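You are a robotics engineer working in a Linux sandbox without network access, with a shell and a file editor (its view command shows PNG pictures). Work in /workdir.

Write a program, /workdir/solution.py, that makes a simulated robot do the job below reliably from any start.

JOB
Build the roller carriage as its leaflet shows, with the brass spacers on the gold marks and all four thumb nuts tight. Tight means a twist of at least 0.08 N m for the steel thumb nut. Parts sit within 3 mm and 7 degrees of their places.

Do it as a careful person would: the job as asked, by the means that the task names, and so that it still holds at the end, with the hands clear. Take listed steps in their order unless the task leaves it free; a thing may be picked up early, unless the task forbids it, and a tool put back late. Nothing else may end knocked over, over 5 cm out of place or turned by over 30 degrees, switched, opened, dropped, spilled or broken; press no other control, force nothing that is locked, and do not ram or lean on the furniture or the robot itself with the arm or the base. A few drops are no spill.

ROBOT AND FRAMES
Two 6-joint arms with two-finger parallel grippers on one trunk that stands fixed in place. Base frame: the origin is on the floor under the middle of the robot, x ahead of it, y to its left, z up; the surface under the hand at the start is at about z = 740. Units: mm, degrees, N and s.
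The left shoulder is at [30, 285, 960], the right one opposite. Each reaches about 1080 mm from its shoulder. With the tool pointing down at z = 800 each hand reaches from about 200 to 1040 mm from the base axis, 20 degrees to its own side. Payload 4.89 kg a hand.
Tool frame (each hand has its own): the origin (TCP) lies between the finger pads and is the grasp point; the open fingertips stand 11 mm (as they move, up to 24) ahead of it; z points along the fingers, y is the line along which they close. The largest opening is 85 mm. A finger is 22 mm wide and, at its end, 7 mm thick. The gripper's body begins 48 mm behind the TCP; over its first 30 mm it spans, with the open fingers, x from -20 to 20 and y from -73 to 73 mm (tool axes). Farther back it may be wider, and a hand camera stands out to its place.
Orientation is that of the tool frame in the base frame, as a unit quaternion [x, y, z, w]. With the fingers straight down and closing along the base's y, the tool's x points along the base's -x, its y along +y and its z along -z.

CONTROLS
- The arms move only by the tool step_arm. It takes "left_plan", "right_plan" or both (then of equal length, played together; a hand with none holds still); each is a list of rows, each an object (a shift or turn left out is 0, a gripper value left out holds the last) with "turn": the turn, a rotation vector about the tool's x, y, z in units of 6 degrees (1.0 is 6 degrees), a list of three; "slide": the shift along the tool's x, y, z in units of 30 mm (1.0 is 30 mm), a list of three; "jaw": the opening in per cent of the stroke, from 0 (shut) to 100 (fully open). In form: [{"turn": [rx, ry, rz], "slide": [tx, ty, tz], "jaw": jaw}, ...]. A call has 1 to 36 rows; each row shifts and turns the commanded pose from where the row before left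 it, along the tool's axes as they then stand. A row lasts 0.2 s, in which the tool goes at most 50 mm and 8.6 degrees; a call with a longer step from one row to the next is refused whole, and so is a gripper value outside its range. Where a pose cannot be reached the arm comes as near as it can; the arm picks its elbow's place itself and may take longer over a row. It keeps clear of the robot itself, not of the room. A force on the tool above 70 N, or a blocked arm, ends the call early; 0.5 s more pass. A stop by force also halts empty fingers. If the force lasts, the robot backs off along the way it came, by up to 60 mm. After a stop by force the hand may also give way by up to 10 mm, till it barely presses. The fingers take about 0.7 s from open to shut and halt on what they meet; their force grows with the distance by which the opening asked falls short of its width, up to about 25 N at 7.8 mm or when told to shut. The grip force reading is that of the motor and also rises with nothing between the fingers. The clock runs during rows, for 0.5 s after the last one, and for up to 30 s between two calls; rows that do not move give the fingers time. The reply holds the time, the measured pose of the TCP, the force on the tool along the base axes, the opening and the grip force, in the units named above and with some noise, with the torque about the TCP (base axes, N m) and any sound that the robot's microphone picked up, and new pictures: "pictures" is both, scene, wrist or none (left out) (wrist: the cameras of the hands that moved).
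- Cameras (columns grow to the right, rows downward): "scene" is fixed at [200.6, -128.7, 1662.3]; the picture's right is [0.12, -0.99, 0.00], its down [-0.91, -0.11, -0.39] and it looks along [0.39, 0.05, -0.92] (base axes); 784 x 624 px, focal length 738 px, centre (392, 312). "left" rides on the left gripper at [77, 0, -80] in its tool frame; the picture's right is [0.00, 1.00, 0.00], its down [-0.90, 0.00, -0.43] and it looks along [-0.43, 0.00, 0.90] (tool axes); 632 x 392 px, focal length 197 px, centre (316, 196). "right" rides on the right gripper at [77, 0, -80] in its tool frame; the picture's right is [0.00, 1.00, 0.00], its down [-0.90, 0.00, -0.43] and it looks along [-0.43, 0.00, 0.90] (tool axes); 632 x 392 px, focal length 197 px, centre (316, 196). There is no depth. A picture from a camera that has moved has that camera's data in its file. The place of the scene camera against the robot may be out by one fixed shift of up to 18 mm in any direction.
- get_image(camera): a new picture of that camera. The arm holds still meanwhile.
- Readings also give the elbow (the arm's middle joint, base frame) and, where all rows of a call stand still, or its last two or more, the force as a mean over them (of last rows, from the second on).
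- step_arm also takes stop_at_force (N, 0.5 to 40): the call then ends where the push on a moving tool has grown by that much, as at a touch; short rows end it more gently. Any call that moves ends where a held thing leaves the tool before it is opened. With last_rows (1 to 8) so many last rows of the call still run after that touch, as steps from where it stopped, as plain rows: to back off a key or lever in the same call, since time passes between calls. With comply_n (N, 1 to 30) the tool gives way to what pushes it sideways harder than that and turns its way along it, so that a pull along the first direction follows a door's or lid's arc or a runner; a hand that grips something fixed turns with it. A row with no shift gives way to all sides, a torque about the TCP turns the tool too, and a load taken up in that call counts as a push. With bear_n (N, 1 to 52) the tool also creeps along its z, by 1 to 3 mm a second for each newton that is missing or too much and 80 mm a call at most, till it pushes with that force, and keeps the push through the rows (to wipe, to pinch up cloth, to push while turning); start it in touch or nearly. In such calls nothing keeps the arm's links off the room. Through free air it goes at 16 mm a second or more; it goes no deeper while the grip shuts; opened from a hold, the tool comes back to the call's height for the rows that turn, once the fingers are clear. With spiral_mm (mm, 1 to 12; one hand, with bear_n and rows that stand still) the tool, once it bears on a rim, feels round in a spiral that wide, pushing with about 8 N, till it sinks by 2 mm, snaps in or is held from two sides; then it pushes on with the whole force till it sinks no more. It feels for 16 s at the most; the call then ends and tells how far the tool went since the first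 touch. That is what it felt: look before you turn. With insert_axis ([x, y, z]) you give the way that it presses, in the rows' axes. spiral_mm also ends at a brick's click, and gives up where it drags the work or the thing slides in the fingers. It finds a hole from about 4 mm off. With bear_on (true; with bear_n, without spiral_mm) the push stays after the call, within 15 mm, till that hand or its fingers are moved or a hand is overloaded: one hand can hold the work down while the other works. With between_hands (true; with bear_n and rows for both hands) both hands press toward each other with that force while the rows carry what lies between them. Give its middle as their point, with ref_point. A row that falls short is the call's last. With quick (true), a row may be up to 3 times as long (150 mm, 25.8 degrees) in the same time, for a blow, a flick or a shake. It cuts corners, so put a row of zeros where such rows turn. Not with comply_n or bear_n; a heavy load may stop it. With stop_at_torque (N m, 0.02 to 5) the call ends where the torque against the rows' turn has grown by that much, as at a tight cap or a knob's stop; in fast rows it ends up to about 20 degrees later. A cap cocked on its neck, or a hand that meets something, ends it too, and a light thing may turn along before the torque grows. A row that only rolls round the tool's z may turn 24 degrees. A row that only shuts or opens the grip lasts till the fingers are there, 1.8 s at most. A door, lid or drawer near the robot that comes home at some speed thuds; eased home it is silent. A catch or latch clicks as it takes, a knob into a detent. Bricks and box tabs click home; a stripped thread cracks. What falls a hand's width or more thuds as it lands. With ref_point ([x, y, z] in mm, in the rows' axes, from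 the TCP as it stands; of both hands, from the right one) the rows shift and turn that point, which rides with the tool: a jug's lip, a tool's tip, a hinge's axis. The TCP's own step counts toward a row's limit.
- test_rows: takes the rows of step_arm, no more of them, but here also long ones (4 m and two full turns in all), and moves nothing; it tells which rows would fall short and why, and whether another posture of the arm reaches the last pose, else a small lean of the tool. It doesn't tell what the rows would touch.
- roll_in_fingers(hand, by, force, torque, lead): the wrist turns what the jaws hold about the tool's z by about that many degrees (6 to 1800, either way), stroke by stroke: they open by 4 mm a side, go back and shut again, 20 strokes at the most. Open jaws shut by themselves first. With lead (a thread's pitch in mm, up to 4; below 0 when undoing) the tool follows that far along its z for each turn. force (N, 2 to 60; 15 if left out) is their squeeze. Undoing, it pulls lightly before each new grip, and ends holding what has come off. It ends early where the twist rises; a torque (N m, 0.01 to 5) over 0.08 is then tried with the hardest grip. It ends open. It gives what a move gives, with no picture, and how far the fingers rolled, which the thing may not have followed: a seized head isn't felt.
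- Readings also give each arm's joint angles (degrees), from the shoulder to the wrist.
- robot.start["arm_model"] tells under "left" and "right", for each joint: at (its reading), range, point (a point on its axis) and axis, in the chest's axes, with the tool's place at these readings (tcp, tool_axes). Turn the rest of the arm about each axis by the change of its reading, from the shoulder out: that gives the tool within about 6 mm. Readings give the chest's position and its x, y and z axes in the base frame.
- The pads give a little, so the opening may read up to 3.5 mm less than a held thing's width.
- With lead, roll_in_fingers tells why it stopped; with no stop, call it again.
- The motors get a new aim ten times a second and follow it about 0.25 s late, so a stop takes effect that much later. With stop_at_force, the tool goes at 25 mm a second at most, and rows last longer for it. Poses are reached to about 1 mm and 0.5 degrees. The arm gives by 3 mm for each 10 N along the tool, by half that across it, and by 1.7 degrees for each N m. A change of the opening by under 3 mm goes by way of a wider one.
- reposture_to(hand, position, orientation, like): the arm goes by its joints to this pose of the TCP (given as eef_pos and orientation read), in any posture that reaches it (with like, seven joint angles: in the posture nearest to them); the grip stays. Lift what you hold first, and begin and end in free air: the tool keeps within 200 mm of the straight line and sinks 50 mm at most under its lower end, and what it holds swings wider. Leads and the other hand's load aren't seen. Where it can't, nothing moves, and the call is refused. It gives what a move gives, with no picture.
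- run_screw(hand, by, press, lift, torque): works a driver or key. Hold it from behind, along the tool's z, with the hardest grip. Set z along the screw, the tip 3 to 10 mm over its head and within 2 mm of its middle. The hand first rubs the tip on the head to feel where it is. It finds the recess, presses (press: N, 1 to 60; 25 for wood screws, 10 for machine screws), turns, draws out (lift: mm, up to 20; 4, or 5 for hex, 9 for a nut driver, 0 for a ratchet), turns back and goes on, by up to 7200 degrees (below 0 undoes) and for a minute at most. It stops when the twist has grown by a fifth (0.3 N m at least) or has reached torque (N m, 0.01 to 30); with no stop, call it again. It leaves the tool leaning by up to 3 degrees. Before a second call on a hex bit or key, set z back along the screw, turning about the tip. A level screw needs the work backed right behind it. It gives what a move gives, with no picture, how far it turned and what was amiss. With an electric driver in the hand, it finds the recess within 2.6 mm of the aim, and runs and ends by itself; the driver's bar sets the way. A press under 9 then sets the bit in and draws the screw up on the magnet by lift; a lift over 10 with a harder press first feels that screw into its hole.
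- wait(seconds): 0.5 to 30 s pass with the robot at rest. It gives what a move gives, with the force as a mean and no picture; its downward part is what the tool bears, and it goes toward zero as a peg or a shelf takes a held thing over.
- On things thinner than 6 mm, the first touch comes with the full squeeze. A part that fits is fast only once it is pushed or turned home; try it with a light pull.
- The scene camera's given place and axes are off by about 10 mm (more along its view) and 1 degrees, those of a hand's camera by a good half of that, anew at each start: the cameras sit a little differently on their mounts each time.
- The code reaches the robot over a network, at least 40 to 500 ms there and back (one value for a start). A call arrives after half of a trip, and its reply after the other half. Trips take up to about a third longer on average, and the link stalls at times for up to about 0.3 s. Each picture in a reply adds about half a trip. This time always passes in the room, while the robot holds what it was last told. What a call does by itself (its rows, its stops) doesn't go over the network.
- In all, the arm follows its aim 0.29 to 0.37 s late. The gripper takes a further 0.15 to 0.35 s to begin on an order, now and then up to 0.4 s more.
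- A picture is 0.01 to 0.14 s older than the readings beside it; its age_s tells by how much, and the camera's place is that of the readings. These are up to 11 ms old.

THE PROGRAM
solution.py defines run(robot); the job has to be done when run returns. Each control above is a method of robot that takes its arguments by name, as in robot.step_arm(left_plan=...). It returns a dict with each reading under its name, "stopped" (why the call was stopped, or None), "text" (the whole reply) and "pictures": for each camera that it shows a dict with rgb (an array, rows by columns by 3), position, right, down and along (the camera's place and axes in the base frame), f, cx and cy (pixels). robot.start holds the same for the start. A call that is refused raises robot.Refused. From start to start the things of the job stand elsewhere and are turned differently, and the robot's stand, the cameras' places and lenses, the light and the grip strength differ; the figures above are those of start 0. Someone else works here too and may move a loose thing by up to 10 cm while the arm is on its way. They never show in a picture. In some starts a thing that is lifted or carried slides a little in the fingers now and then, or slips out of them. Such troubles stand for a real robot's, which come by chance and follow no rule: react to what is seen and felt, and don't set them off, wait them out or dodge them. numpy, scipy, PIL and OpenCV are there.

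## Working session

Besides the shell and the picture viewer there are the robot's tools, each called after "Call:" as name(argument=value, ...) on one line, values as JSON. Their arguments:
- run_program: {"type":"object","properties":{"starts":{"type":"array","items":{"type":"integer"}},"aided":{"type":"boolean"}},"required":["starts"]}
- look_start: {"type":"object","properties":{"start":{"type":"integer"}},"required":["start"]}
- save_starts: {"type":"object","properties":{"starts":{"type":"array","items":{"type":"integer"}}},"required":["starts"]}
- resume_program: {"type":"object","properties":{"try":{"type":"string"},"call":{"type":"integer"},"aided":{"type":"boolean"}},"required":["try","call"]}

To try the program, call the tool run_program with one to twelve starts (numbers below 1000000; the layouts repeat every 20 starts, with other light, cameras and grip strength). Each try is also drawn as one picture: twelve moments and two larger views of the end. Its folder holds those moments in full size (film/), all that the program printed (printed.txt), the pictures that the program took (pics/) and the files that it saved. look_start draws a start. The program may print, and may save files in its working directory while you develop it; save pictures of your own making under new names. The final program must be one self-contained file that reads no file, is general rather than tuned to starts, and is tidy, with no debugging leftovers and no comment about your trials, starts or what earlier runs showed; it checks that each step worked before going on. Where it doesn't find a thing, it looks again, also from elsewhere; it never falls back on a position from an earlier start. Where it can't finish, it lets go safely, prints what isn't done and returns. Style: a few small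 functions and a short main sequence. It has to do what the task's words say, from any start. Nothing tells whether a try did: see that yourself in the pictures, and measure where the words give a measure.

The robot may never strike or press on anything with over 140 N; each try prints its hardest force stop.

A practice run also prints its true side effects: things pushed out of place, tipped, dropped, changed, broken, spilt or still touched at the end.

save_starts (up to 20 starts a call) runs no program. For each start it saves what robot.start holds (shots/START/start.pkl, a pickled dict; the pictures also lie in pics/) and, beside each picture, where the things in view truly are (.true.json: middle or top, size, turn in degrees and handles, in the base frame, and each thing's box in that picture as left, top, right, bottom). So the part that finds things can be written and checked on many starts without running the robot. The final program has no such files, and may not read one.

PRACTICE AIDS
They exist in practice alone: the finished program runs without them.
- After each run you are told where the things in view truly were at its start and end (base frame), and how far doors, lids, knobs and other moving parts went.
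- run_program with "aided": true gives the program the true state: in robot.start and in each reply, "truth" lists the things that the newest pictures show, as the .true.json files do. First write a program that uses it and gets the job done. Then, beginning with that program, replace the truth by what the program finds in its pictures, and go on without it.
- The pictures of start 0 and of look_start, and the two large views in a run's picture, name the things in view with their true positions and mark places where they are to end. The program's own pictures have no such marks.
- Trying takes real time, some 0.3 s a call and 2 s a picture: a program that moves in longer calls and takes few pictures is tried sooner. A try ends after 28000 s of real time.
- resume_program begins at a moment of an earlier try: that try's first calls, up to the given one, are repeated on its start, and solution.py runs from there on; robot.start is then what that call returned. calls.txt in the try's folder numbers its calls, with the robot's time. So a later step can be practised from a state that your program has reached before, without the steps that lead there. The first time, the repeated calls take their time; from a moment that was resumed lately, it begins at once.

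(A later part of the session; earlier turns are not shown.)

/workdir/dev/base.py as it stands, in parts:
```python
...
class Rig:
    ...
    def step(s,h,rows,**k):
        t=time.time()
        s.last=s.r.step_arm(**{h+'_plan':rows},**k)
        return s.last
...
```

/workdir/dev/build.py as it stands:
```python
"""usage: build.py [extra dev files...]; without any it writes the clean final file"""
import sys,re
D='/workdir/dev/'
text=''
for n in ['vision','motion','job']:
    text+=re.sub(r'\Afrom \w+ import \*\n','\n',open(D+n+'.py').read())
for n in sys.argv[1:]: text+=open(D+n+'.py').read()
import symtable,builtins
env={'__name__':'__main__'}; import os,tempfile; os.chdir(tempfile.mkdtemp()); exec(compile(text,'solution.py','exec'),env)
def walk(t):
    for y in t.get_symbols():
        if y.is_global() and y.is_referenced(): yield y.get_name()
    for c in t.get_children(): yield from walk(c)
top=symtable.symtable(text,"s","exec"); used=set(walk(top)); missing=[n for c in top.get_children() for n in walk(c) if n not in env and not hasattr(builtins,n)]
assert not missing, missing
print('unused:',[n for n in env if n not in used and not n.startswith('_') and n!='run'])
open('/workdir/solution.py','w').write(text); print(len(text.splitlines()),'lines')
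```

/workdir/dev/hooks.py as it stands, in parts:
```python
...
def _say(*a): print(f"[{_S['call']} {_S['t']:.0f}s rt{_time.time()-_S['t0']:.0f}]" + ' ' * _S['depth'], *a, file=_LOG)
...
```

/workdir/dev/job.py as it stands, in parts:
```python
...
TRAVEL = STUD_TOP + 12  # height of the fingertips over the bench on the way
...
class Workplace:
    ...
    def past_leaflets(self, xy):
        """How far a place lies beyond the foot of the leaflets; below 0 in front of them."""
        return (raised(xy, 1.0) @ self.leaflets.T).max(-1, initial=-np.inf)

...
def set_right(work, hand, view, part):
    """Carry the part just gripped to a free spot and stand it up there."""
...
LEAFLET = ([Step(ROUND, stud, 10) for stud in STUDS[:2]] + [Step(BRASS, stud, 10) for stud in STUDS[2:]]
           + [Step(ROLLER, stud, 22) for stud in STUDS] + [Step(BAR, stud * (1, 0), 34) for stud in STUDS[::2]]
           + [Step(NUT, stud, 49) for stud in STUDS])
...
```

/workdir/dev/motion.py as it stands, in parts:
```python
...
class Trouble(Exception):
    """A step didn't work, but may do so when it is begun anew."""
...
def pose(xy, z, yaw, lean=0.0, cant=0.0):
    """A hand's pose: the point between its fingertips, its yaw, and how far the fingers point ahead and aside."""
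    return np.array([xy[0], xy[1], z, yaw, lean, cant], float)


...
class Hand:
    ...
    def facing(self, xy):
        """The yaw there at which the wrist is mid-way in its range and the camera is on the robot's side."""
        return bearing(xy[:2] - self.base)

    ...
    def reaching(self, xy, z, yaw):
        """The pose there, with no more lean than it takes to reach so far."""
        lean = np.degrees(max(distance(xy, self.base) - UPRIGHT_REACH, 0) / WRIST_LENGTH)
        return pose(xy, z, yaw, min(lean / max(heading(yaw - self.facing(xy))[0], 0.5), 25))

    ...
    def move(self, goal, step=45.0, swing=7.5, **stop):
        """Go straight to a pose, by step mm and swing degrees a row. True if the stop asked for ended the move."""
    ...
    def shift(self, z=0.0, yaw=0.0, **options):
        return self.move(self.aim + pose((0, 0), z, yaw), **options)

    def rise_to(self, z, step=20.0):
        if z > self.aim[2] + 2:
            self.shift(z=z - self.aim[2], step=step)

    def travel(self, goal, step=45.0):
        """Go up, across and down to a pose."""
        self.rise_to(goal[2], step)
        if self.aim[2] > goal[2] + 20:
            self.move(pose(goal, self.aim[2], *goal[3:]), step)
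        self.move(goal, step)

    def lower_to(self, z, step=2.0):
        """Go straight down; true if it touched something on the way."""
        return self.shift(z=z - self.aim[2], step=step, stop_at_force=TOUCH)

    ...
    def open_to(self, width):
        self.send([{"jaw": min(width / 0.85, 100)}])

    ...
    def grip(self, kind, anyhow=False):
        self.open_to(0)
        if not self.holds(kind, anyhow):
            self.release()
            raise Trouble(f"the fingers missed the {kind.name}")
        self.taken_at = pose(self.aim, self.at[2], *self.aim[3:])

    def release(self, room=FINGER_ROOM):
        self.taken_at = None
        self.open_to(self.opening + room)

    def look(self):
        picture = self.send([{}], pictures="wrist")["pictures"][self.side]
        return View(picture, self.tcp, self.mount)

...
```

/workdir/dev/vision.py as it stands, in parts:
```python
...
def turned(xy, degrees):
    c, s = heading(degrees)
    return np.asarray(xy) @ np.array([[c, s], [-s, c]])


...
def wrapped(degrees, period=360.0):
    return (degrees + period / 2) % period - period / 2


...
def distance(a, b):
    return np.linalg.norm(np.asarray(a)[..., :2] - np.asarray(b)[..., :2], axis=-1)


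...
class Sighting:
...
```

```bash
cd /workdir; cat > dev/x_foot.py <<'E'

# practice only: lay parts down gently by the leaflet, then let the program find them
del LEAFLET[5:]
_PLAN = {0: ((60, -14), 1), 1: ((255, 25), 1), 2: ((-150, -14), 1), 3: ((120, -14), 0), 4: ((-60, -19), 0)}
_line_up = line_up
def line_up(work, hand, step):
    if len(work.mounted) not in _PLAN: return _line_up(work, hand, step)
    place, turns = _PLAN.pop(len(work.mounted)); start = hand.taken_at[:2]
    lf = [t for v in _VIEWS for t in v['truth'] if t['name'] == 'roller carriage leaflet'][-1]
    _say('STAGE', step.kind.name, place, turns, lf); print('STAGE', _S['call'], step.kind.name, lf['centre'], lf['yaw'])
    if turns:
        set_right(work, hand, hand.look(), Sighting(start, 0, 0, None, step.kind, turns=turns)); work.trails[step.kind].pop()
        if not work.trails[step.kind]: del work.trails[step.kind]
        hand.look(); t = min((t for t in _S['truth'] if step.kind.name in t['name']), key=lambda t: distance(t['centre'], hand.at))
        hand.open_to(step.kind.width + 16); f = hand.facing(hand.aim)
        hand.move(pose(t['centre'], hand.aim[2], f + wrapped(hand.aim[3] + 90 - f, 180))); hand.lower_to(work.bench_z + 2, step=3); hand.grip(step.kind, True); hand.rise_to(work.bench_z + TRAVEL)
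    for back in (-60, 0):
        xy = lf['centre'][:2] + turned((place[0], place[1] - 96 + back), lf['yaw'])
        hand.travel(hand.reaching(xy, work.bench_z + TRAVEL, lf['yaw'] + 90), step=20)
    hand.lower_to(work.bench_z + 2, step=3); hand.shift(z=1); hand.release(8); hand.rise_to(work.bench_z + 140)
    hand.open_to(0); hand.look()
    hand.lost_along = np.linspace(start, work.plate.xy + (0, -100), 12)
    _say('STAGED', work.past_leaflets(xy)); raise Trouble('staged')
_insist = insist
def insist(action, work, step, tries):
    try: _insist(action, work, step, 6)
    except Failure as e: print('FAILURE', _S['call'], e)
E
python3 dev/build.py hooks x_notight x_foot
```

```text
unused: []
1269 lines
```

Call:
run_program(starts=[79,88,86,92], aided=true)

```text
start 79: the program ran to its end; ended at 2445 s after 1086 calls; force stops 0; side effects: none; picture: runs/034_start79/film.png
truly, at the start (base frame, mm): black carriage plate middle [579.0, 1.0, 770.0], turned 131.0 degrees; round spacer middle [509.0, -287.0, 746.0], turned 26.0 degrees; white guide roller middle [361.0, -108.0, 746.0], turned 155.0 degrees; round spacer middle [730.0, -83.0, 746.0], turned -132.0 degrees; white guide roller middle [316.0, 12.0, 746.0], turned -174.0 degrees; brass spacer middle [698.0, -134.0, 746.0], turned 161.0 degrees; white guide roller middle [666.0, -65.0, 746.0], turned 139.0 degrees; brass spacer middle [768.0, -113.0, 746.0], turned -66.0 degrees; white guide roller middle [472.0, -123.0, 746.0], turned 73.0 degrees; orange bridge bar middle [383.0, -54.0, 744.0], turned -133.0 degrees; orange bridge bar middle [579.0, -184.0, 744.0], turned 51.0 degrees; steel thumb nut middle [451.0, 57.0, 747.0], turned -84.0 degrees; steel thumb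 nut middle [629.0, -142.0, 747.0], turned 81.0 degrees; steel thumb nut middle [475.0, 101.0, 747.0], turned -123.0 degrees; steel thumb nut middle [565.0, -241.0, 747.0], turned -56.0 degrees; roller carriage leaflet middle [781.0, 197.0, 873.0], turned -35.0 degrees
truly, at the end (base frame, mm): black carriage plate middle [579.0, 1.0, 770.0], turned 131.0 degrees; round spacer middle [631.0, 2.0, 756.0], turned 122.0 degrees; white guide roller middle [714.0, -12.0, 746.0], turned 121.0 degrees; round spacer middle [766.0, 72.0, 748.0], turned -125.0 degrees; white guide roller middle [316.0, 12.0, 746.0], turned -174.0 degrees; brass spacer middle [527.0, 1.0, 756.0], turned 72.0 degrees; white guide roller middle [631.0, 1.0, 768.0], turned 149.0 degrees; brass spacer middle [586.0, 53.0, 756.0], turned -110.0 degrees; white guide roller middle [472.0, -123.0, 746.0], turned 73.0 degrees; orange bridge bar middle [383.0, -54.0, 744.0], turned -133.0 degrees; orange bridge bar middle [579.0, -184.0, 744.0], turned 51.0 degrees; steel thumb nut middle [451.0, 57.0, 747.0], turned -84.0 degrees; steel thumb nut middle [582.0, -117.0, 747.0], turned 88.0 degrees; steel thumb nut middle [475.0, 101.0, 747.0], turned -123.0 degrees; steel thumb nut middle [520.0, -207.0, 747.0], turned 15.0 degrees
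truly, parts that move: flat spares box right front ear turns from 90 (shut) to 0 (open) degrees: -0 at the start, -0 to -0 on the way, -0 at the end; flat spares box inner wall turns from 90 (shut) to 0 (open) degrees: 0 at the start, 0 to 0 on the way, 0 at the end; door lever turns from 0 (shut) to 40 (open) degrees: -0 at the start, -0 to -0 on the way, -0 at the end; flat spares box left front ear turns from 90 (shut) to 0 (open) degrees: -0 at the start, -0 to -0 on the way, -0 at the end
STAGE 52 round spacer [781.0, 197.0, 873.0] -35.0
Trying again: staged.
Putting a fallen round spacer right.
Putting a fallen round spacer right.
Putting a fallen round spacer right.
Putting a fallen round spacer right.
Putting a fallen round spacer right.
Putting a fallen round spacer right.
Putting a fallen round spacer right.
Putting a fallen round spacer right.
Putting a fallen round spacer right.
Putting a fallen round spacer right.
Trying again: the round spacer doesn't stand up.
Putting a fallen round spacer right.
Putting a fallen round spacer right.
Putting a fallen round spacer right.
Putting a fallen round spacer right.
Putting a fallen round spacer right.
Putting a fallen round spacer right.
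Trying again: the round spacer doesn't stand up.
Putting a fallen round spacer right.
Putting a fallen round spacer right.
Putting a fallen round spacer right.
Putting a fallen round spacer right.
Putting a fallen round spacer right.
Putting a fallen round spacer right.
Trying again: the round spacer doesn't stand up.
Putting a fallen round spacer right.
Putting a fallen round spacer right.
Putting a fallen round spacer right.
Putting a fallen round spacer right.
Putting a fallen round spacer right.
Putting a fallen round spacer right.
Trying again: the round spacer doesn't stand up.
Putting a fallen round spacer right.
Putting a fallen round spacer right.
Putting a fallen round spacer right.
Putting a fallen round spacer right.
Putting a fallen round spacer right.
Putting a fallen round spacer right.
Trying again: the round spacer doesn't stand up.
Putting a fallen round spacer right.
Putting a fallen round spacer right.
Putting a fallen round spacer right.
Putting a fallen round spacer right.
Putting a fallen round spacer right.
Putting a fallen round spacer right.
Trying again: the round spacer doesn't stand up.
FAILURE 865 6 tries with the round spacer were in vain
STAGE 875 brass spacer [781.0, 197.0, 873.0] -35.0
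Trying again: staged.
STAGE 938 brass spacer [781.0, 197.0, 873.0] -35.0
Trying again: staged.
Trying again: the part has slipped out of the fingers.
STAGE 1039 guide roller [781.0, 197.0, 873.0] -35.0
Trying again: the part has slipped out of the fingers.
Putting a fallen guide roller right.
calls 1086 rt 2450

start 88: the program ran to its end; ended at 2571 s after 1073 calls; force stops 0; side effects: none; picture: runs/034_start88/film.png
truly, at the start (base frame, mm): black carriage plate middle [565.0, 145.0, 770.0], turned 43.0 degrees; round spacer middle [712.0, 123.0, 746.0], turned -40.0 degrees; white guide roller middle [396.0, 222.0, 746.0], turned 167.0 degrees; round spacer middle [700.0, 168.0, 746.0], turned 163.0 degrees; white guide roller middle [617.0, 306.0, 746.0], turned -28.0 degrees; brass spacer middle [526.0, 369.0, 746.0], turned 85.0 degrees; white guide roller middle [827.0, 129.0, 746.0], turned 106.0 degrees; brass spacer middle [582.0, 393.0, 746.0], turned -164.0 degrees; white guide roller middle [651.0, 259.0, 746.0], turned -35.0 degrees; orange bridge bar middle [390.0, 92.0, 744.0], turned 11.0 degrees; orange bridge bar middle [572.0, -3.0, 744.0], turned -54.0 degrees; steel thumb nut middle [702.0, 31.0, 747.0], turned -153.0 degrees; steel thumb nut middle [547.0, 293.0, 747.0], turned -127.0 degrees; steel thumb nut middle [458.0, 248.0, 747.0], turned 63.0 degrees; steel thumb nut middle [611.0, -114.0, 747.0], turned -13.0 degrees; flat spares box inner wall middle [756.0, -119.0, 741.0], turned to 0.0 degrees (shut 90.0, open 0.0)
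truly, at the end (base frame, mm): black carriage plate middle [564.0, 147.0, 770.0], turned 44.0 degrees; white guide roller middle [396.0, 222.0, 746.0], turned 167.0 degrees; round spacer middle [817.0, 227.0, 748.0], turned 51.0 degrees; white guide roller middle [617.0, 306.0, 746.0], turned -28.0 degrees; brass spacer middle [616.0, 142.0, 756.0], turned 42.0 degrees; white guide roller middle [721.0, 299.0, 746.0], turned 178.0 degrees; brass spacer middle [560.0, 199.0, 756.0], turned -17.0 degrees; white guide roller middle [567.0, 95.0, 768.0], turned -61.0 degrees; orange bridge bar middle [390.0, 92.0, 744.0], turned 11.0 degrees; orange bridge bar middle [572.0, -3.0, 744.0], turned -54.0 degrees; steel thumb nut middle [710.0, 84.0, 747.0], turned -142.0 degrees; steel thumb nut middle [480.0, 323.0, 747.0], turned -131.0 degrees; steel thumb nut middle [458.0, 248.0, 747.0], turned 63.0 degrees; steel thumb nut middle [611.0, -114.0, 747.0], turned -13.0 degrees
truly, parts that move: flat spares box inner wall turns from 90 (shut) to 0 (open) degrees: 0 at the start, 0 to 0 on the way, 0 at the end; flat spares box right front ear turns from 90 (shut) to 0 (open) degrees: -0 at the start, -0 to -0 on the way, -0 at the end
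STAGE 50 round spacer [840.0, 350.0, 873.0] -39.0
Trying again: staged.
Trying again: the fingers missed the round spacer.
Putting a fallen round spacer right.
Putting a fallen round spacer right.
Putting a fallen round spacer right.
Putting a fallen round spacer right.
Putting a fallen round spacer right.
Putting a fallen round spacer right.
Trying again: the round spacer doesn't stand up.
Putting a fallen round spacer right.
Putting a fallen round spacer right.
Putting a fallen round spacer right.
Putting a fallen round spacer right.
Putting a fallen round spacer right.
Putting a fallen round spacer right.
Trying again: the round spacer doesn't stand up.
Putting a fallen round spacer right.
Putting a fallen round spacer right.
Putting a fallen round spacer right.
Putting a fallen round spacer right.
Putting a fallen round spacer right.
Putting a fallen round spacer right.
Trying again: the round spacer doesn't stand up.
Putting a fallen round spacer right.
Putting a fallen round spacer right.
Putting a fallen round spacer right.
Putting a fallen round spacer right.
Putting a fallen round spacer right.
Putting a fallen round spacer right.
Trying again: the round spacer doesn't stand up.
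Putting a fallen round spacer right.
Putting a fallen round spacer right.
Putting a fallen round spacer right.
Putting a fallen round spacer right.
Putting a fallen round spacer right.
Putting a fallen round spacer right.
Trying again: the round spacer doesn't stand up.
Putting a fallen round spacer right.
Putting a fallen round spacer right.
Putting a fallen round spacer right.
Putting a fallen round spacer right.
Putting a fallen round spacer right.
Putting a fallen round spacer right.
Trying again: the round spacer doesn't stand up.
FAILURE 805 6 tries with the round spacer were in vain
STAGE 836 brass spacer [840.0, 350.0, 873.0] -39.0
Trying again: staged.
Trying again: the brass spacer isn't as it was seen before.
Putting a fallen brass spacer right.
Trying again: the brass spacer isn't as it was seen before.
Putting a fallen brass spacer right.
Putting a fallen brass spacer right.
STAGE 990 brass spacer [840.0, 350.0, 873.0] -39.0
Trying again: staged.
STAGE 1039 guide roller [840.0, 350.0, 873.0] -39.0
Trying again: staged.
calls 1073 rt 2495

start 86: the program ran to its end; ended at 2519 s after 1005 calls; force stops 0; side effects: none; picture: runs/034_start86/film.png
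truly, at the start (base frame, mm): black carriage plate middle [632.0, -19.0, 770.0], turned -27.0 degrees; round spacer middle [362.0, 90.0, 746.0], turned 77.0 degrees; white guide roller middle [493.0, 43.0, 746.0], turned 106.0 degrees; round spacer middle [551.0, -94.0, 746.0], turned 20.0 degrees; white guide roller middle [473.0, 136.0, 746.0], turned 48.0 degrees; brass spacer middle [595.0, -228.0, 746.0], turned -98.0 degrees; white guide roller middle [645.0, -269.0, 746.0], turned 166.0 degrees; brass spacer middle [575.0, 91.0, 746.0], turned -40.0 degrees; white guide roller middle [700.0, -182.0, 746.0], turned 138.0 degrees; orange bridge bar middle [317.0, -46.0, 744.0], turned -126.0 degrees; orange bridge bar middle [489.0, -215.0, 744.0], turned -163.0 degrees; steel thumb nut middle [836.0, -117.0, 747.0], turned -118.0 degrees; steel thumb nut middle [387.0, -139.0, 747.0], turned -16.0 degrees; steel thumb nut middle [535.0, -172.0, 747.0], turned -35.0 degrees; steel thumb nut middle [489.0, -120.0, 747.0], turned 160.0 degrees; roller carriage leaflet middle [799.0, 166.0, 873.0], turned -45.0 degrees
truly, at the end (base frame, mm): black carriage plate middle [632.0, -19.0, 770.0], turned -27.0 degrees; white guide roller middle [584.0, -39.0, 768.0], turned -151.0 degrees; round spacer middle [763.0, 46.0, 746.0], turned 150.0 degrees; white guide roller middle [473.0, 136.0, 746.0], turned 48.0 degrees; brass spacer middle [681.0, 1.0, 756.0], turned -87.0 degrees; white guide roller middle [645.0, -269.0, 746.0], turned 166.0 degrees; brass spacer middle [644.0, -70.0, 756.0], turned -89.0 degrees; white guide roller middle [675.0, 127.0, 746.0], turned 163.0 degrees; orange bridge bar middle [317.0, -46.0, 744.0], turned -126.0 degrees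; orange bridge bar middle [489.0, -215.0, 744.0], turned -163.0 degrees; steel thumb nut middle [836.0, -117.0, 747.0], turned -118.0 degrees; steel thumb nut middle [464.0, -63.0, 747.0], turned 147.0 degrees; steel thumb nut middle [567.0, -274.0, 747.0], turned 45.0 degrees; steel thumb nut middle [607.0, -179.0, 747.0], turned 53.0 degrees
truly, parts that move: flat spares box right front ear turns from 90 (shut) to 0 (open) degrees: -0 at the start, -0 to -0 on the way, -0 at the end; flat spares box inner wall turns from 90 (shut) to 0 (open) degrees: 0 at the start, 0 to 0 on the way, 0 at the end; door lever turns from 0 (shut) to 40 (open) degrees: -0 at the start, -0 to -0 on the way, -0 at the end
STAGE 50 round spacer [799.0, 166.0, 873.0] -45.0
Trying again: staged.
Putting a fallen round spacer right.
Putting a fallen round spacer right.
Putting a fallen round spacer right.
Putting a fallen round spacer right.
Putting a fallen round spacer right.
Putting a fallen round spacer right.
Trying again: the round spacer doesn't stand up.
Putting a fallen round spacer right.
Putting a fallen round spacer right.
Putting a fallen round spacer right.
Putting a fallen round spacer right.
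Putting a fallen round spacer right.
Putting a fallen round spacer right.
Trying again: the round spacer doesn't stand up.
Putting a fallen round spacer right.
Putting a fallen round spacer right.
Putting a fallen round spacer right.
Putting a fallen round spacer right.
Putting a fallen round spacer right.
Putting a fallen round spacer right.
Trying again: the round spacer doesn't stand up.
Putting a fallen round spacer right.
Putting a fallen round spacer right.
Putting a fallen round spacer right.
Putting a fallen round spacer right.
Putting a fallen round spacer right.
Putting a fallen round spacer right.
Trying again: the round spacer doesn't stand up.
Putting a fallen round spacer right.
Putting a fallen round spacer right.
Putting a fallen round spacer right.
Putting a fallen round spacer right.
Putting a fallen round spacer right.
Putting a fallen round spacer right.
Trying again: the round spacer doesn't stand up.
Putting a fallen round spacer right.
Putting a fallen round spacer right.
Putting a fallen round spacer right.
Putting a fallen round spacer right.
Putting a fallen round spacer right.
Putting a fallen round spacer right.
Trying again: the round spacer doesn't stand up.
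FAILURE 797 6 tries with the round spacer were in vain
STAGE 807 brass spacer [799.0, 166.0, 873.0] -45.0
Trying again: staged.
Putting a fallen brass spacer right.
Putting a fallen brass spacer right.
STAGE 920 brass spacer [799.0, 166.0, 873.0] -45.0
Trying again: staged.
STAGE 971 guide roller [799.0, 166.0, 873.0] -45.0
Trying again: staged.
calls 1005 rt 2384

start 92: the program ran to its end; ended at 2579 s after 1105 calls; force stops 1, the hardest at 70 N; side effects: none; picture: runs/034_start92/film.png
truly, at the start (base frame, mm): black carriage plate middle [575.0, -82.0, 770.0], turned -111.0 degrees; round spacer middle [702.0, 102.0, 746.0], turned 175.0 degrees; white guide roller middle [453.0, -45.0, 746.0], turned 62.0 degrees; round spacer middle [638.0, 124.0, 746.0], turned 117.0 degrees; white guide roller middle [382.0, 89.0, 746.0], turned 15.0 degrees; brass spacer middle [431.0, 111.0, 746.0], turned 74.0 degrees; white guide roller middle [400.0, -144.0, 746.0], turned -60.0 degrees; brass spacer middle [463.0, -151.0, 746.0], turned -32.0 degrees; white guide roller middle [649.0, -205.0, 746.0], turned 143.0 degrees; orange bridge bar middle [542.0, 50.0, 744.0], turned -69.0 degrees; orange bridge bar middle [458.0, -209.0, 744.0], turned -77.0 degrees; steel thumb nut middle [397.0, -7.0, 747.0], turned 128.0 degrees; steel thumb nut middle [326.0, 36.0, 747.0], turned -48.0 degrees; steel thumb nut middle [509.0, -281.0, 747.0], turned -121.0 degrees; steel thumb nut middle [677.0, -296.0, 747.0], turned 64.0 degrees; flat spares box inner wall middle [450.0, -369.0, 741.0], turned to 0.0 degrees (shut 90.0, open 0.0)
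truly, at the end (base frame, mm): black carriage plate middle [576.0, -93.0, 770.0], turned -115.0 degrees; round spacer middle [554.0, -45.0, 756.0], turned -160.0 degrees; white guide roller middle [554.0, -45.0, 768.0], turned 87.0 degrees; round spacer middle [746.0, -311.0, 746.0], turned 38.0 degrees; white guide roller middle [382.0, 89.0, 746.0], turned 15.0 degrees; brass spacer middle [526.0, -107.0, 756.0], turned 6.0 degrees; white guide roller middle [400.0, -144.0, 746.0], turned -60.0 degrees; brass spacer middle [598.0, -140.0, 756.0], turned 65.0 degrees; white guide roller middle [736.0, 9.0, 746.0], turned 118.0 degrees; orange bridge bar middle [542.0, 50.0, 744.0], turned -69.0 degrees; orange bridge bar middle [458.0, -209.0, 744.0], turned -77.0 degrees; steel thumb nut middle [388.0, -8.0, 747.0], turned 124.0 degrees; steel thumb nut middle [326.0, 36.0, 747.0], turned -48.0 degrees; steel thumb nut middle [557.0, -276.0, 747.0], turned 15.0 degrees; steel thumb nut middle [601.0, -247.0, 749.0], turned 61.0 degrees; flat spares box right front ear middle [355.0, -420.0, 741.0], turned to -0.0 degrees (shut 90.0, open 0.0)
truly, parts that move: flat spares box inner wall turns from 90 (shut) to 0 (open) degrees: 0 at the start, 0 to 0 on the way, 0 at the end; flat spares box left front ear turns from 90 (shut) to 0 (open) degrees: -0 at the start, -0 to -0 on the way, -0 at the end; flat spares box right front ear turns from 90 (shut) to 0 (open) degrees: -0 at the start, -0 to -0 on the way, -0 at the end
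STAGE 52 round spacer [844.0, -64.0, 873.0] -96.0
Trying again: staged.
Putting a fallen round spacer right.
Putting a fallen round spacer right.
Putting a fallen round spacer right.
Putting a fallen round spacer right.
Putting a fallen round spacer right.
Putting a fallen round spacer right.
Putting a fallen round spacer right.
Trying again: the round spacer doesn't stand up.
Putting a fallen round spacer right.
Putting a fallen round spacer right.
Putting a fallen round spacer right.
Putting a fallen round spacer right.
Putting a fallen round spacer right.
Putting a fallen round spacer right.
Trying again: the round spacer doesn't stand up.
Putting a fallen round spacer right.
Putting a fallen round spacer right.
Putting a fallen round spacer right.
Putting a fallen round spacer right.
Putting a fallen round spacer right.
Putting a fallen round spacer right.
Trying again: the round spacer doesn't stand up.
Putting a fallen round spacer right.
Putting a fallen round spacer right.
Putting a fallen round spacer right.
Putting a fallen round spacer right.
Putting a fallen round spacer right.
Putting a fallen round spacer right.
Trying again: the round spacer doesn't stand up.
Putting a fallen round spacer right.
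Trying again: the part has slipped out of the fingers.
Putting a fallen round spacer right.
Putting a fallen round spacer right.
Putting a fallen round spacer right.
STAGE 746 round spacer [844.0, -64.0, 873.0] -96.0
Trying again: staged.
FAILURE 773 6 tries with the round spacer were in vain
STAGE 787 brass spacer [846.0, -61.0, 873.0] -95.0
Trying again: staged.
Trying again: the part has slipped out of the fingers.
Trying again: the brass spacer isn't as it was seen before.
Putting a fallen brass spacer right.
Putting a fallen brass spacer right.
Trying again: the brass spacer isn't as it was seen before.
Putting a fallen brass spacer right.
Trying again: stopped in row 19 (right hand): the force on the tool passed its limit at 70 N (the readings are from after the stop); the commanded pose is now the measured one.
Putting a fallen brass spacer right.
STAGE 1026 brass spacer [846.0, -61.0, 873.0] -95.0
Trying again: staged.
STAGE 1071 guide roller [846.0, -61.0, 873.0] -95.0
Trying again: staged.
calls 1105 rt 2594
```

```bash
cd /workdir; for r in 86 88; do grep "STAGED\|< locate\|NEW\|grip_pose\|free_spot\|> tip_over\|jaw0" runs/034_start$r/log.txt | sed "s/'name': //; s/'size.*'yaw'/yaw/; s/, 'foot.*//; s/ F .* w / w /; s/ g .*//; s/  */ /g" | sed -n '12,42p' | cut -c1-140; echo; done
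```

```text
[80 167s rt175] < locate <round spacer [361.58 90.67] yaw -0.0 sup 0.84 gr [-0.11 0.1 ]> 
[84 175s rt183] < grip_pose [80. 0.] 
[90 186s rt192] . r jaw0 at [360.63 89.81 743.8 80.02 -0.01 -0.16] w 16.0
[109 227s rt226] < locate <round spacer~ [ 387.46 -138.93] yaw 85.2 sup 0.00 gr [19.21 19.27] on 0> 
[111 230s rt228] < grip_pose [-4.83 0. ] 
[115 243s rt237] . r jaw0 at [ 387.44 -138.9 742.3 -4.59 0.12 0.22] w 19.4
[116 246s rt241] < free_spot [ 435.46 -126.93] 
[121 258s rt254] > tip_over [ right <round spacer~ [ 387.46 -138.93] yaw 85.2 sup 0.00 gr [19.21 19.27] on 0>]
[130 279s rt271] < locate <round spacer~ [ 435.56 -126.23] yaw 82.8 sup 0.00 gr [19.23 20.04] on 0> 
[132 282s rt274] < grip_pose [-7.19 0. ] 
[136 295s rt282] . r jaw0 at [ 435.64 -126.1 742.1 -7.45 0.13 0.22] w 19.7
[137 298s rt285] < free_spot [393.56 -96.23] 
[142 310s rt299] > tip_over [ right <round spacer~ [ 435.56 -126.23] yaw 82.8 sup 0.00 gr [19.23 20.04] on 0>]
[151 330s rt314] < locate <round spacer~ [394.03 -95.87] yaw 88.6 sup 0.00 gr [19.27 19.37] on 0> 
[153 334s rt317] < grip_pose [-1.37 0. ] 
[157 346s rt324] . r jaw0 at [394.2 -95.85 742.9 -1.38 -0. -0.11] w 19.5
[158 349s rt327] < free_spot [442.03 -83.87] 
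[163 362s rt339] > tip_over [ right <round spacer~ [394.03 -95.87] yaw 88.6 sup 0.00 gr [19.27 19.37] on 0>]
[170 379s rt350] < locate <round spacer~ [442.19 -83.4 ] yaw 85.8 sup 0.00 gr [19.32 19.45] on 0> 
[172 382s rt354] < grip_pose [-4.17 0. ] 
[176 394s rt363] . r jaw0 at [442.35 -83.15 742. -4.36 0.11 -0.12] w 19.5
[177 398s rt367] < free_spot [490.19 -62.4 ] 
[182 410s rt380] > tip_over [ right <round spacer~ [442.19 -83.4 ] yaw 85.8 sup 0.00 gr [19.32 19.45] on 0>]
[189 427s rt392] < locate <round spacer~ [ 534.79 -172.14] yaw 161.7 sup 0.00 gr [19.2 19.24] on 0> 
[191 431s rt394] < grip_pose [71.71 0. ] 
[195 445s rt403] . r jaw0 at [ 534.59 -172.17 742.2 71.77 -0.16 0.03] w 19.9
[196 448s rt407] < free_spot [ 546.79 -223.14] 
[201 464s rt428] > tip_over [ right <round spacer~ [ 534.79 -172.14] yaw 161.7 sup 0.00 gr [19.2 19.24] on 0>]
[208 482s rt441] < locate <round spacer~ [ 545.69 -222.71] yaw 66.2 sup 0.00 gr [19.35 19.42] on 0> 
[210 485s rt443] < grip_pose [-23.8 0. ] 
[214 498s rt450] . r jaw0 at [ 545.54 -222.84 742.9 -23.65 -0.09 0.14] w 19.3

[85 161s rt181] < grip_pose [53.36 0. ] 
[89 174s rt189] . r jaw0 at [546.61 294. 742.5 53.34 0.15 0.21] w 0.1
[91 177s rt190] < locate <round spacer [711.62 123.07] yaw 0.0 sup 0.91 gr [-0.01 0.11]> 
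[94 182s rt194] < grip_pose [40. 0.] 
[100 191s rt201] . r jaw0 at [711.83 123.31 742.5 40.13 -0.08 0.22] w 15.8
[117 226s rt233] < locate <round spacer~ [702.01 31.62] yaw 32.2 sup 0.00 gr [19.74 19.88] on 0> 
[119 229s rt235] < grip_pose [122.15 0. ] 
[123 244s rt246] . r jaw0 at [702.48 31.06 742. 122.26 -0.06 -0.1 ] w 19.9
[124 247s rt249] < free_spot [660.01 61.62] 
[129 262s rt263] > tip_over [ right <round spacer~ [702.01 31.62] yaw 32.2 sup 0.00 gr [19.74 19.88] on 0>]
[136 278s rt277] < locate <round spacer~ [660.27 61.88] yaw 35.9 sup 0.00 gr [19.84 20.22] on 0> 
[138 281s rt279] < grip_pose [125.86 0. ] 
[142 296s rt289] . r jaw0 at [659.68 61.46 742.9 125.74 -0.05 -0.1 ] w 19.6
[143 299s rt291] < free_spot [708.27 82.88] 
[148 315s rt307] > tip_over [ right <round spacer~ [660.27 61.88] yaw 35.9 sup 0.00 gr [19.84 20.22] on 0>]
[157 334s rt323] < locate <round spacer~ [707.57 82.52] yaw 131.3 sup 0.00 gr [19.47 19.53] on 0> 
[159 337s rt326] < grip_pose [41.29 0. ] 
[163 350s rt333] . r jaw0 at [707.82 82.86 742. 41.22 -0.04 0.11] w 19.7
[164 353s rt336] < free_spot [656.57 58.52] 
[169 366s rt350] > tip_over [ right <round spacer~ [707.57 82.52] yaw 131.3 sup 0.00 gr [19.47 19.53] on 0>]
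[176 382s rt364] < locate <round spacer~ [654.89 58.04] yaw 83.5 sup 0.00 gr [19.24 19.38] on 0> 
[178 385s rt368] < grip_pose [-6.54 0. ] 
[182 397s rt374] . r jaw0 at [654.55 57.55 742.3 -6.54 -0.11 0.12] w 20.1
[183 400s rt377] < free_spot [702.89 70.04] 
[188 412s rt387] > tip_over [ right <round spacer~ [654.89 58.04] yaw 83.5 sup 0.00 gr [19.24 19.38] on 0>]
[195 428s rt399] < locate <round spacer~ [702.78 69.05] yaw 171.8 sup 0.00 gr [19.26 19.88] on 0> 
[197 430s rt401] < grip_pose [81.81 0. ] 
[201 445s rt409] . r jaw0 at [702.36 68.97 743. 81.97 -0.09 -0.08] w 19.6
[202 448s rt412] < free_spot [651.78 63.05] 
[207 462s rt425] > tip_over [ right <round spacer~ [702.78 69.05] yaw 171.8 sup 0.00 gr [19.26 19.88] on 0>]
[214 478s rt437] < locate <round spacer~ [651.9 62.68] yaw 36.1 sup 0.00 gr [19.27 19.65] on 0> 
```

```bash
cd /workdir; n=$(grep -n "passed its limit" runs/034_start92/log.txt | head -1 | cut -d: -f1); sed -n "$((n-16)),$((n+3))p" runs/034_start92/log.txt | sed 's/  */ /g' | cut -c1-210; grep -h "STAGED" runs/034*/log.txt | tr '\n' ' '; grep -h "< free_spot" runs/034_start92/log.txt | tail -9
```

```text
[968 2314s rt2380] < free_spot [639.66 77.47] 
[969 2316s rt2382] . r 4r at [690.2 65.26 811.9 -6.88 -0.22 0.13] F [-0.1, -0.1, 0.1] Mz 0.0 w 19.4 g 21.8 j7 34.8 
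[969 2316s rt2382] T [('plate', [578.0, -82.0, 770.0], -111.0, 0), ('space', [690.0, 66.0, 818.0], 83.0, 90)]
[970 2319s rt2385] . r 12r at [639.8 78.17 811.6 -94.46 -0.16 0.01] F [0.7, 0.1, 0.6] Mz 0.01 w 19.4 g 21.5 j7 124.9 
[970 2319s rt2385] T [('plate', [578.0, -82.0, 770.0], -111.0, 0), ('space', [640.0, 79.0, 818.0], -4.0, 90)]
[971 2320s rt2386] . r 2r at [639.7 77.67 773.9 -94.3 -0.16 0.01] F [-0.2, 0.3, 0.1] Mz -0.04 w 19.4 g 21.6 j7 124.8 
[971 2320s rt2386] T [('plate', [578.0, -82.0, 770.0], -111.0, 0), ('space', [640.0, 78.0, 780.0], -4.0, 90)]
[972 2324s rt2389] . r 17r {'stop_at_force': 5.0} at [639.6 77.67 742.3 -94.3 -0.16 0.01] F [-0.5, 0.5, 1.0] Mz 0.04 w 19.4 g 21.6 j7 124.8 
[972 2324s rt2390] T [('plate', [578.0, -82.0, 770.0], -111.0, 0), ('space', [640.0, 78.0, 749.0], -4.0, 90)]
[973 2326s rt2391] . r jaw35 at [639.6 77.67 742.3 -94.3 -0.16 0.01] F [-0.6, 0.9, 0.4] Mz 0.03 w 35.5 g 0.1 j7 124.8 
[973 2326s rt2391] > tip_over [ right <brass spacer*~ [690.66 65.47] yaw 82.9 sup 0.00 gr [13.81 18.59] on 0>]
[974 2327s rt2392] . r 5r at [639.04 71.78 754.69 -94.5 29.86 -0.19] F [-0.3, -0.2, -0.7] Mz -0.01 w 35.5 g 0.1 j7 136.2 
[975 2329s rt2393] . r 6r {'stop_at_force': 5.0} at [639.31 72.51 746.97 -94.47 29.78 -0.1 ] F [0.3, -0.5, -0.4] Mz 0.01 w 35.5 g 0.0 j7 136.2 
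[976 2331s rt2394] . r jaw0 at [639.31 72.51 746.97 -94.47 29.78 -0.1 ] F [-0.3, -0.1, -1.3] Mz 0.01 w 19.8 g 21.9 j7 136.2 
[977 2332s rt2396] . r 3r at [639.34 72.58 758.89 -94.5 29.86 -0.19] F [0.0, -1.2, 0.3] Mz 0.03 w 19.8 g 22.3 j7 136.2 
[977 2332s rt2396] T [('plate', [578.0, -82.0, 770.0], -111.0, 0), ('space', [640.0, 79.0, 760.0], -4.0, 90)]
[978 2337s rt2400] . r 19r at [639.55 79.26 765.7 -93.71 -56.64 -1.32] F [0.4, -0.3, 0.2] Mz -0.02 w 19.8 g 21.5 j7 121.5 row 19 (right hand): the force on the tool passed its limit at 70 N (the readings are fr
[978 2337s rt2400] NEW {'name': 'brass spacer', 'centre': [526.0, -107.0, 756.0], 'size': [17.0, 20.0, 12.0], 'yaw': 6.0, 'tilt': 180, 'foot_top_z': [750.0, 762.0]}
[978 2337s rt2400] T [('plate', [576.0, -93.0, 770.0], -115.0, 0), ('space', [526.0, -107.0, 756.0], 6.0, 180), ('space', [640.0, 78.0, 772.0], 25.0, 4)]
[978 2337s rt2400] ! tip_over Trouble('stopped in row 19 (right hand): the force on the tool passed its limit at 70 N (the readings are from after the stop); the commanded pose is now the measured one')
[79 142s rt168]  STAGED -14.88953783034583 [902 2116s rt2135]  STAGED -15.988923473445254 [946 2190s rt2207]  STAGED -14.575427646603146 [77 162s rt170]  STAGED -15.795651425615006 [834 2152s rt2043]  STAGED -19.959362055886686 [928 2368s rt2241]  STAGED -14.60601981696584 [979 2467s rt2342]  STAGED -23.17393175230268 [77 148s rt166]  STAGED -17.320429455303042 [863 2128s rt2063]  STAGED -19.922448354476387 [998 2430s rt2353]  STAGED -16.57699548411074 [1047 2527s rt2448]  STAGED -23.80691356762918 [79 150s rt173]  STAGED -19.464640424148342 [773 1888s rt1957]  STAGED 19.934865566380836 [814 1972s rt2041]  STAGED -20.823174399835693 [1034 2460s rt2499]  STAGED -15.557843305363349 [1079 2537s rt2564]  STAGED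 -24.06711320003717 [655 1615s rt1628]   < free_spot [ 658.85 -270.96] 
[689 1700s rt1741]   < free_spot [ 615.39 -288.6 ] 
[717 1765s rt1844]   < free_spot [ 618.17 -376.34] 
[747 1828s rt1902]   < free_spot [ 607.64 -379.92] 
[788 1912s rt1980]   < free_spot [412.27 -84.95] 
[851 2041s rt2105]   < free_spot [416.26  38.13] 
[928 2223s rt2299]   < free_spot [690.29  64.4 ] 
[968 2314s rt2380]   < free_spot [639.66  77.47] 
[997 2383s rt2432]   < free_spot [435.85   9.72] 
```

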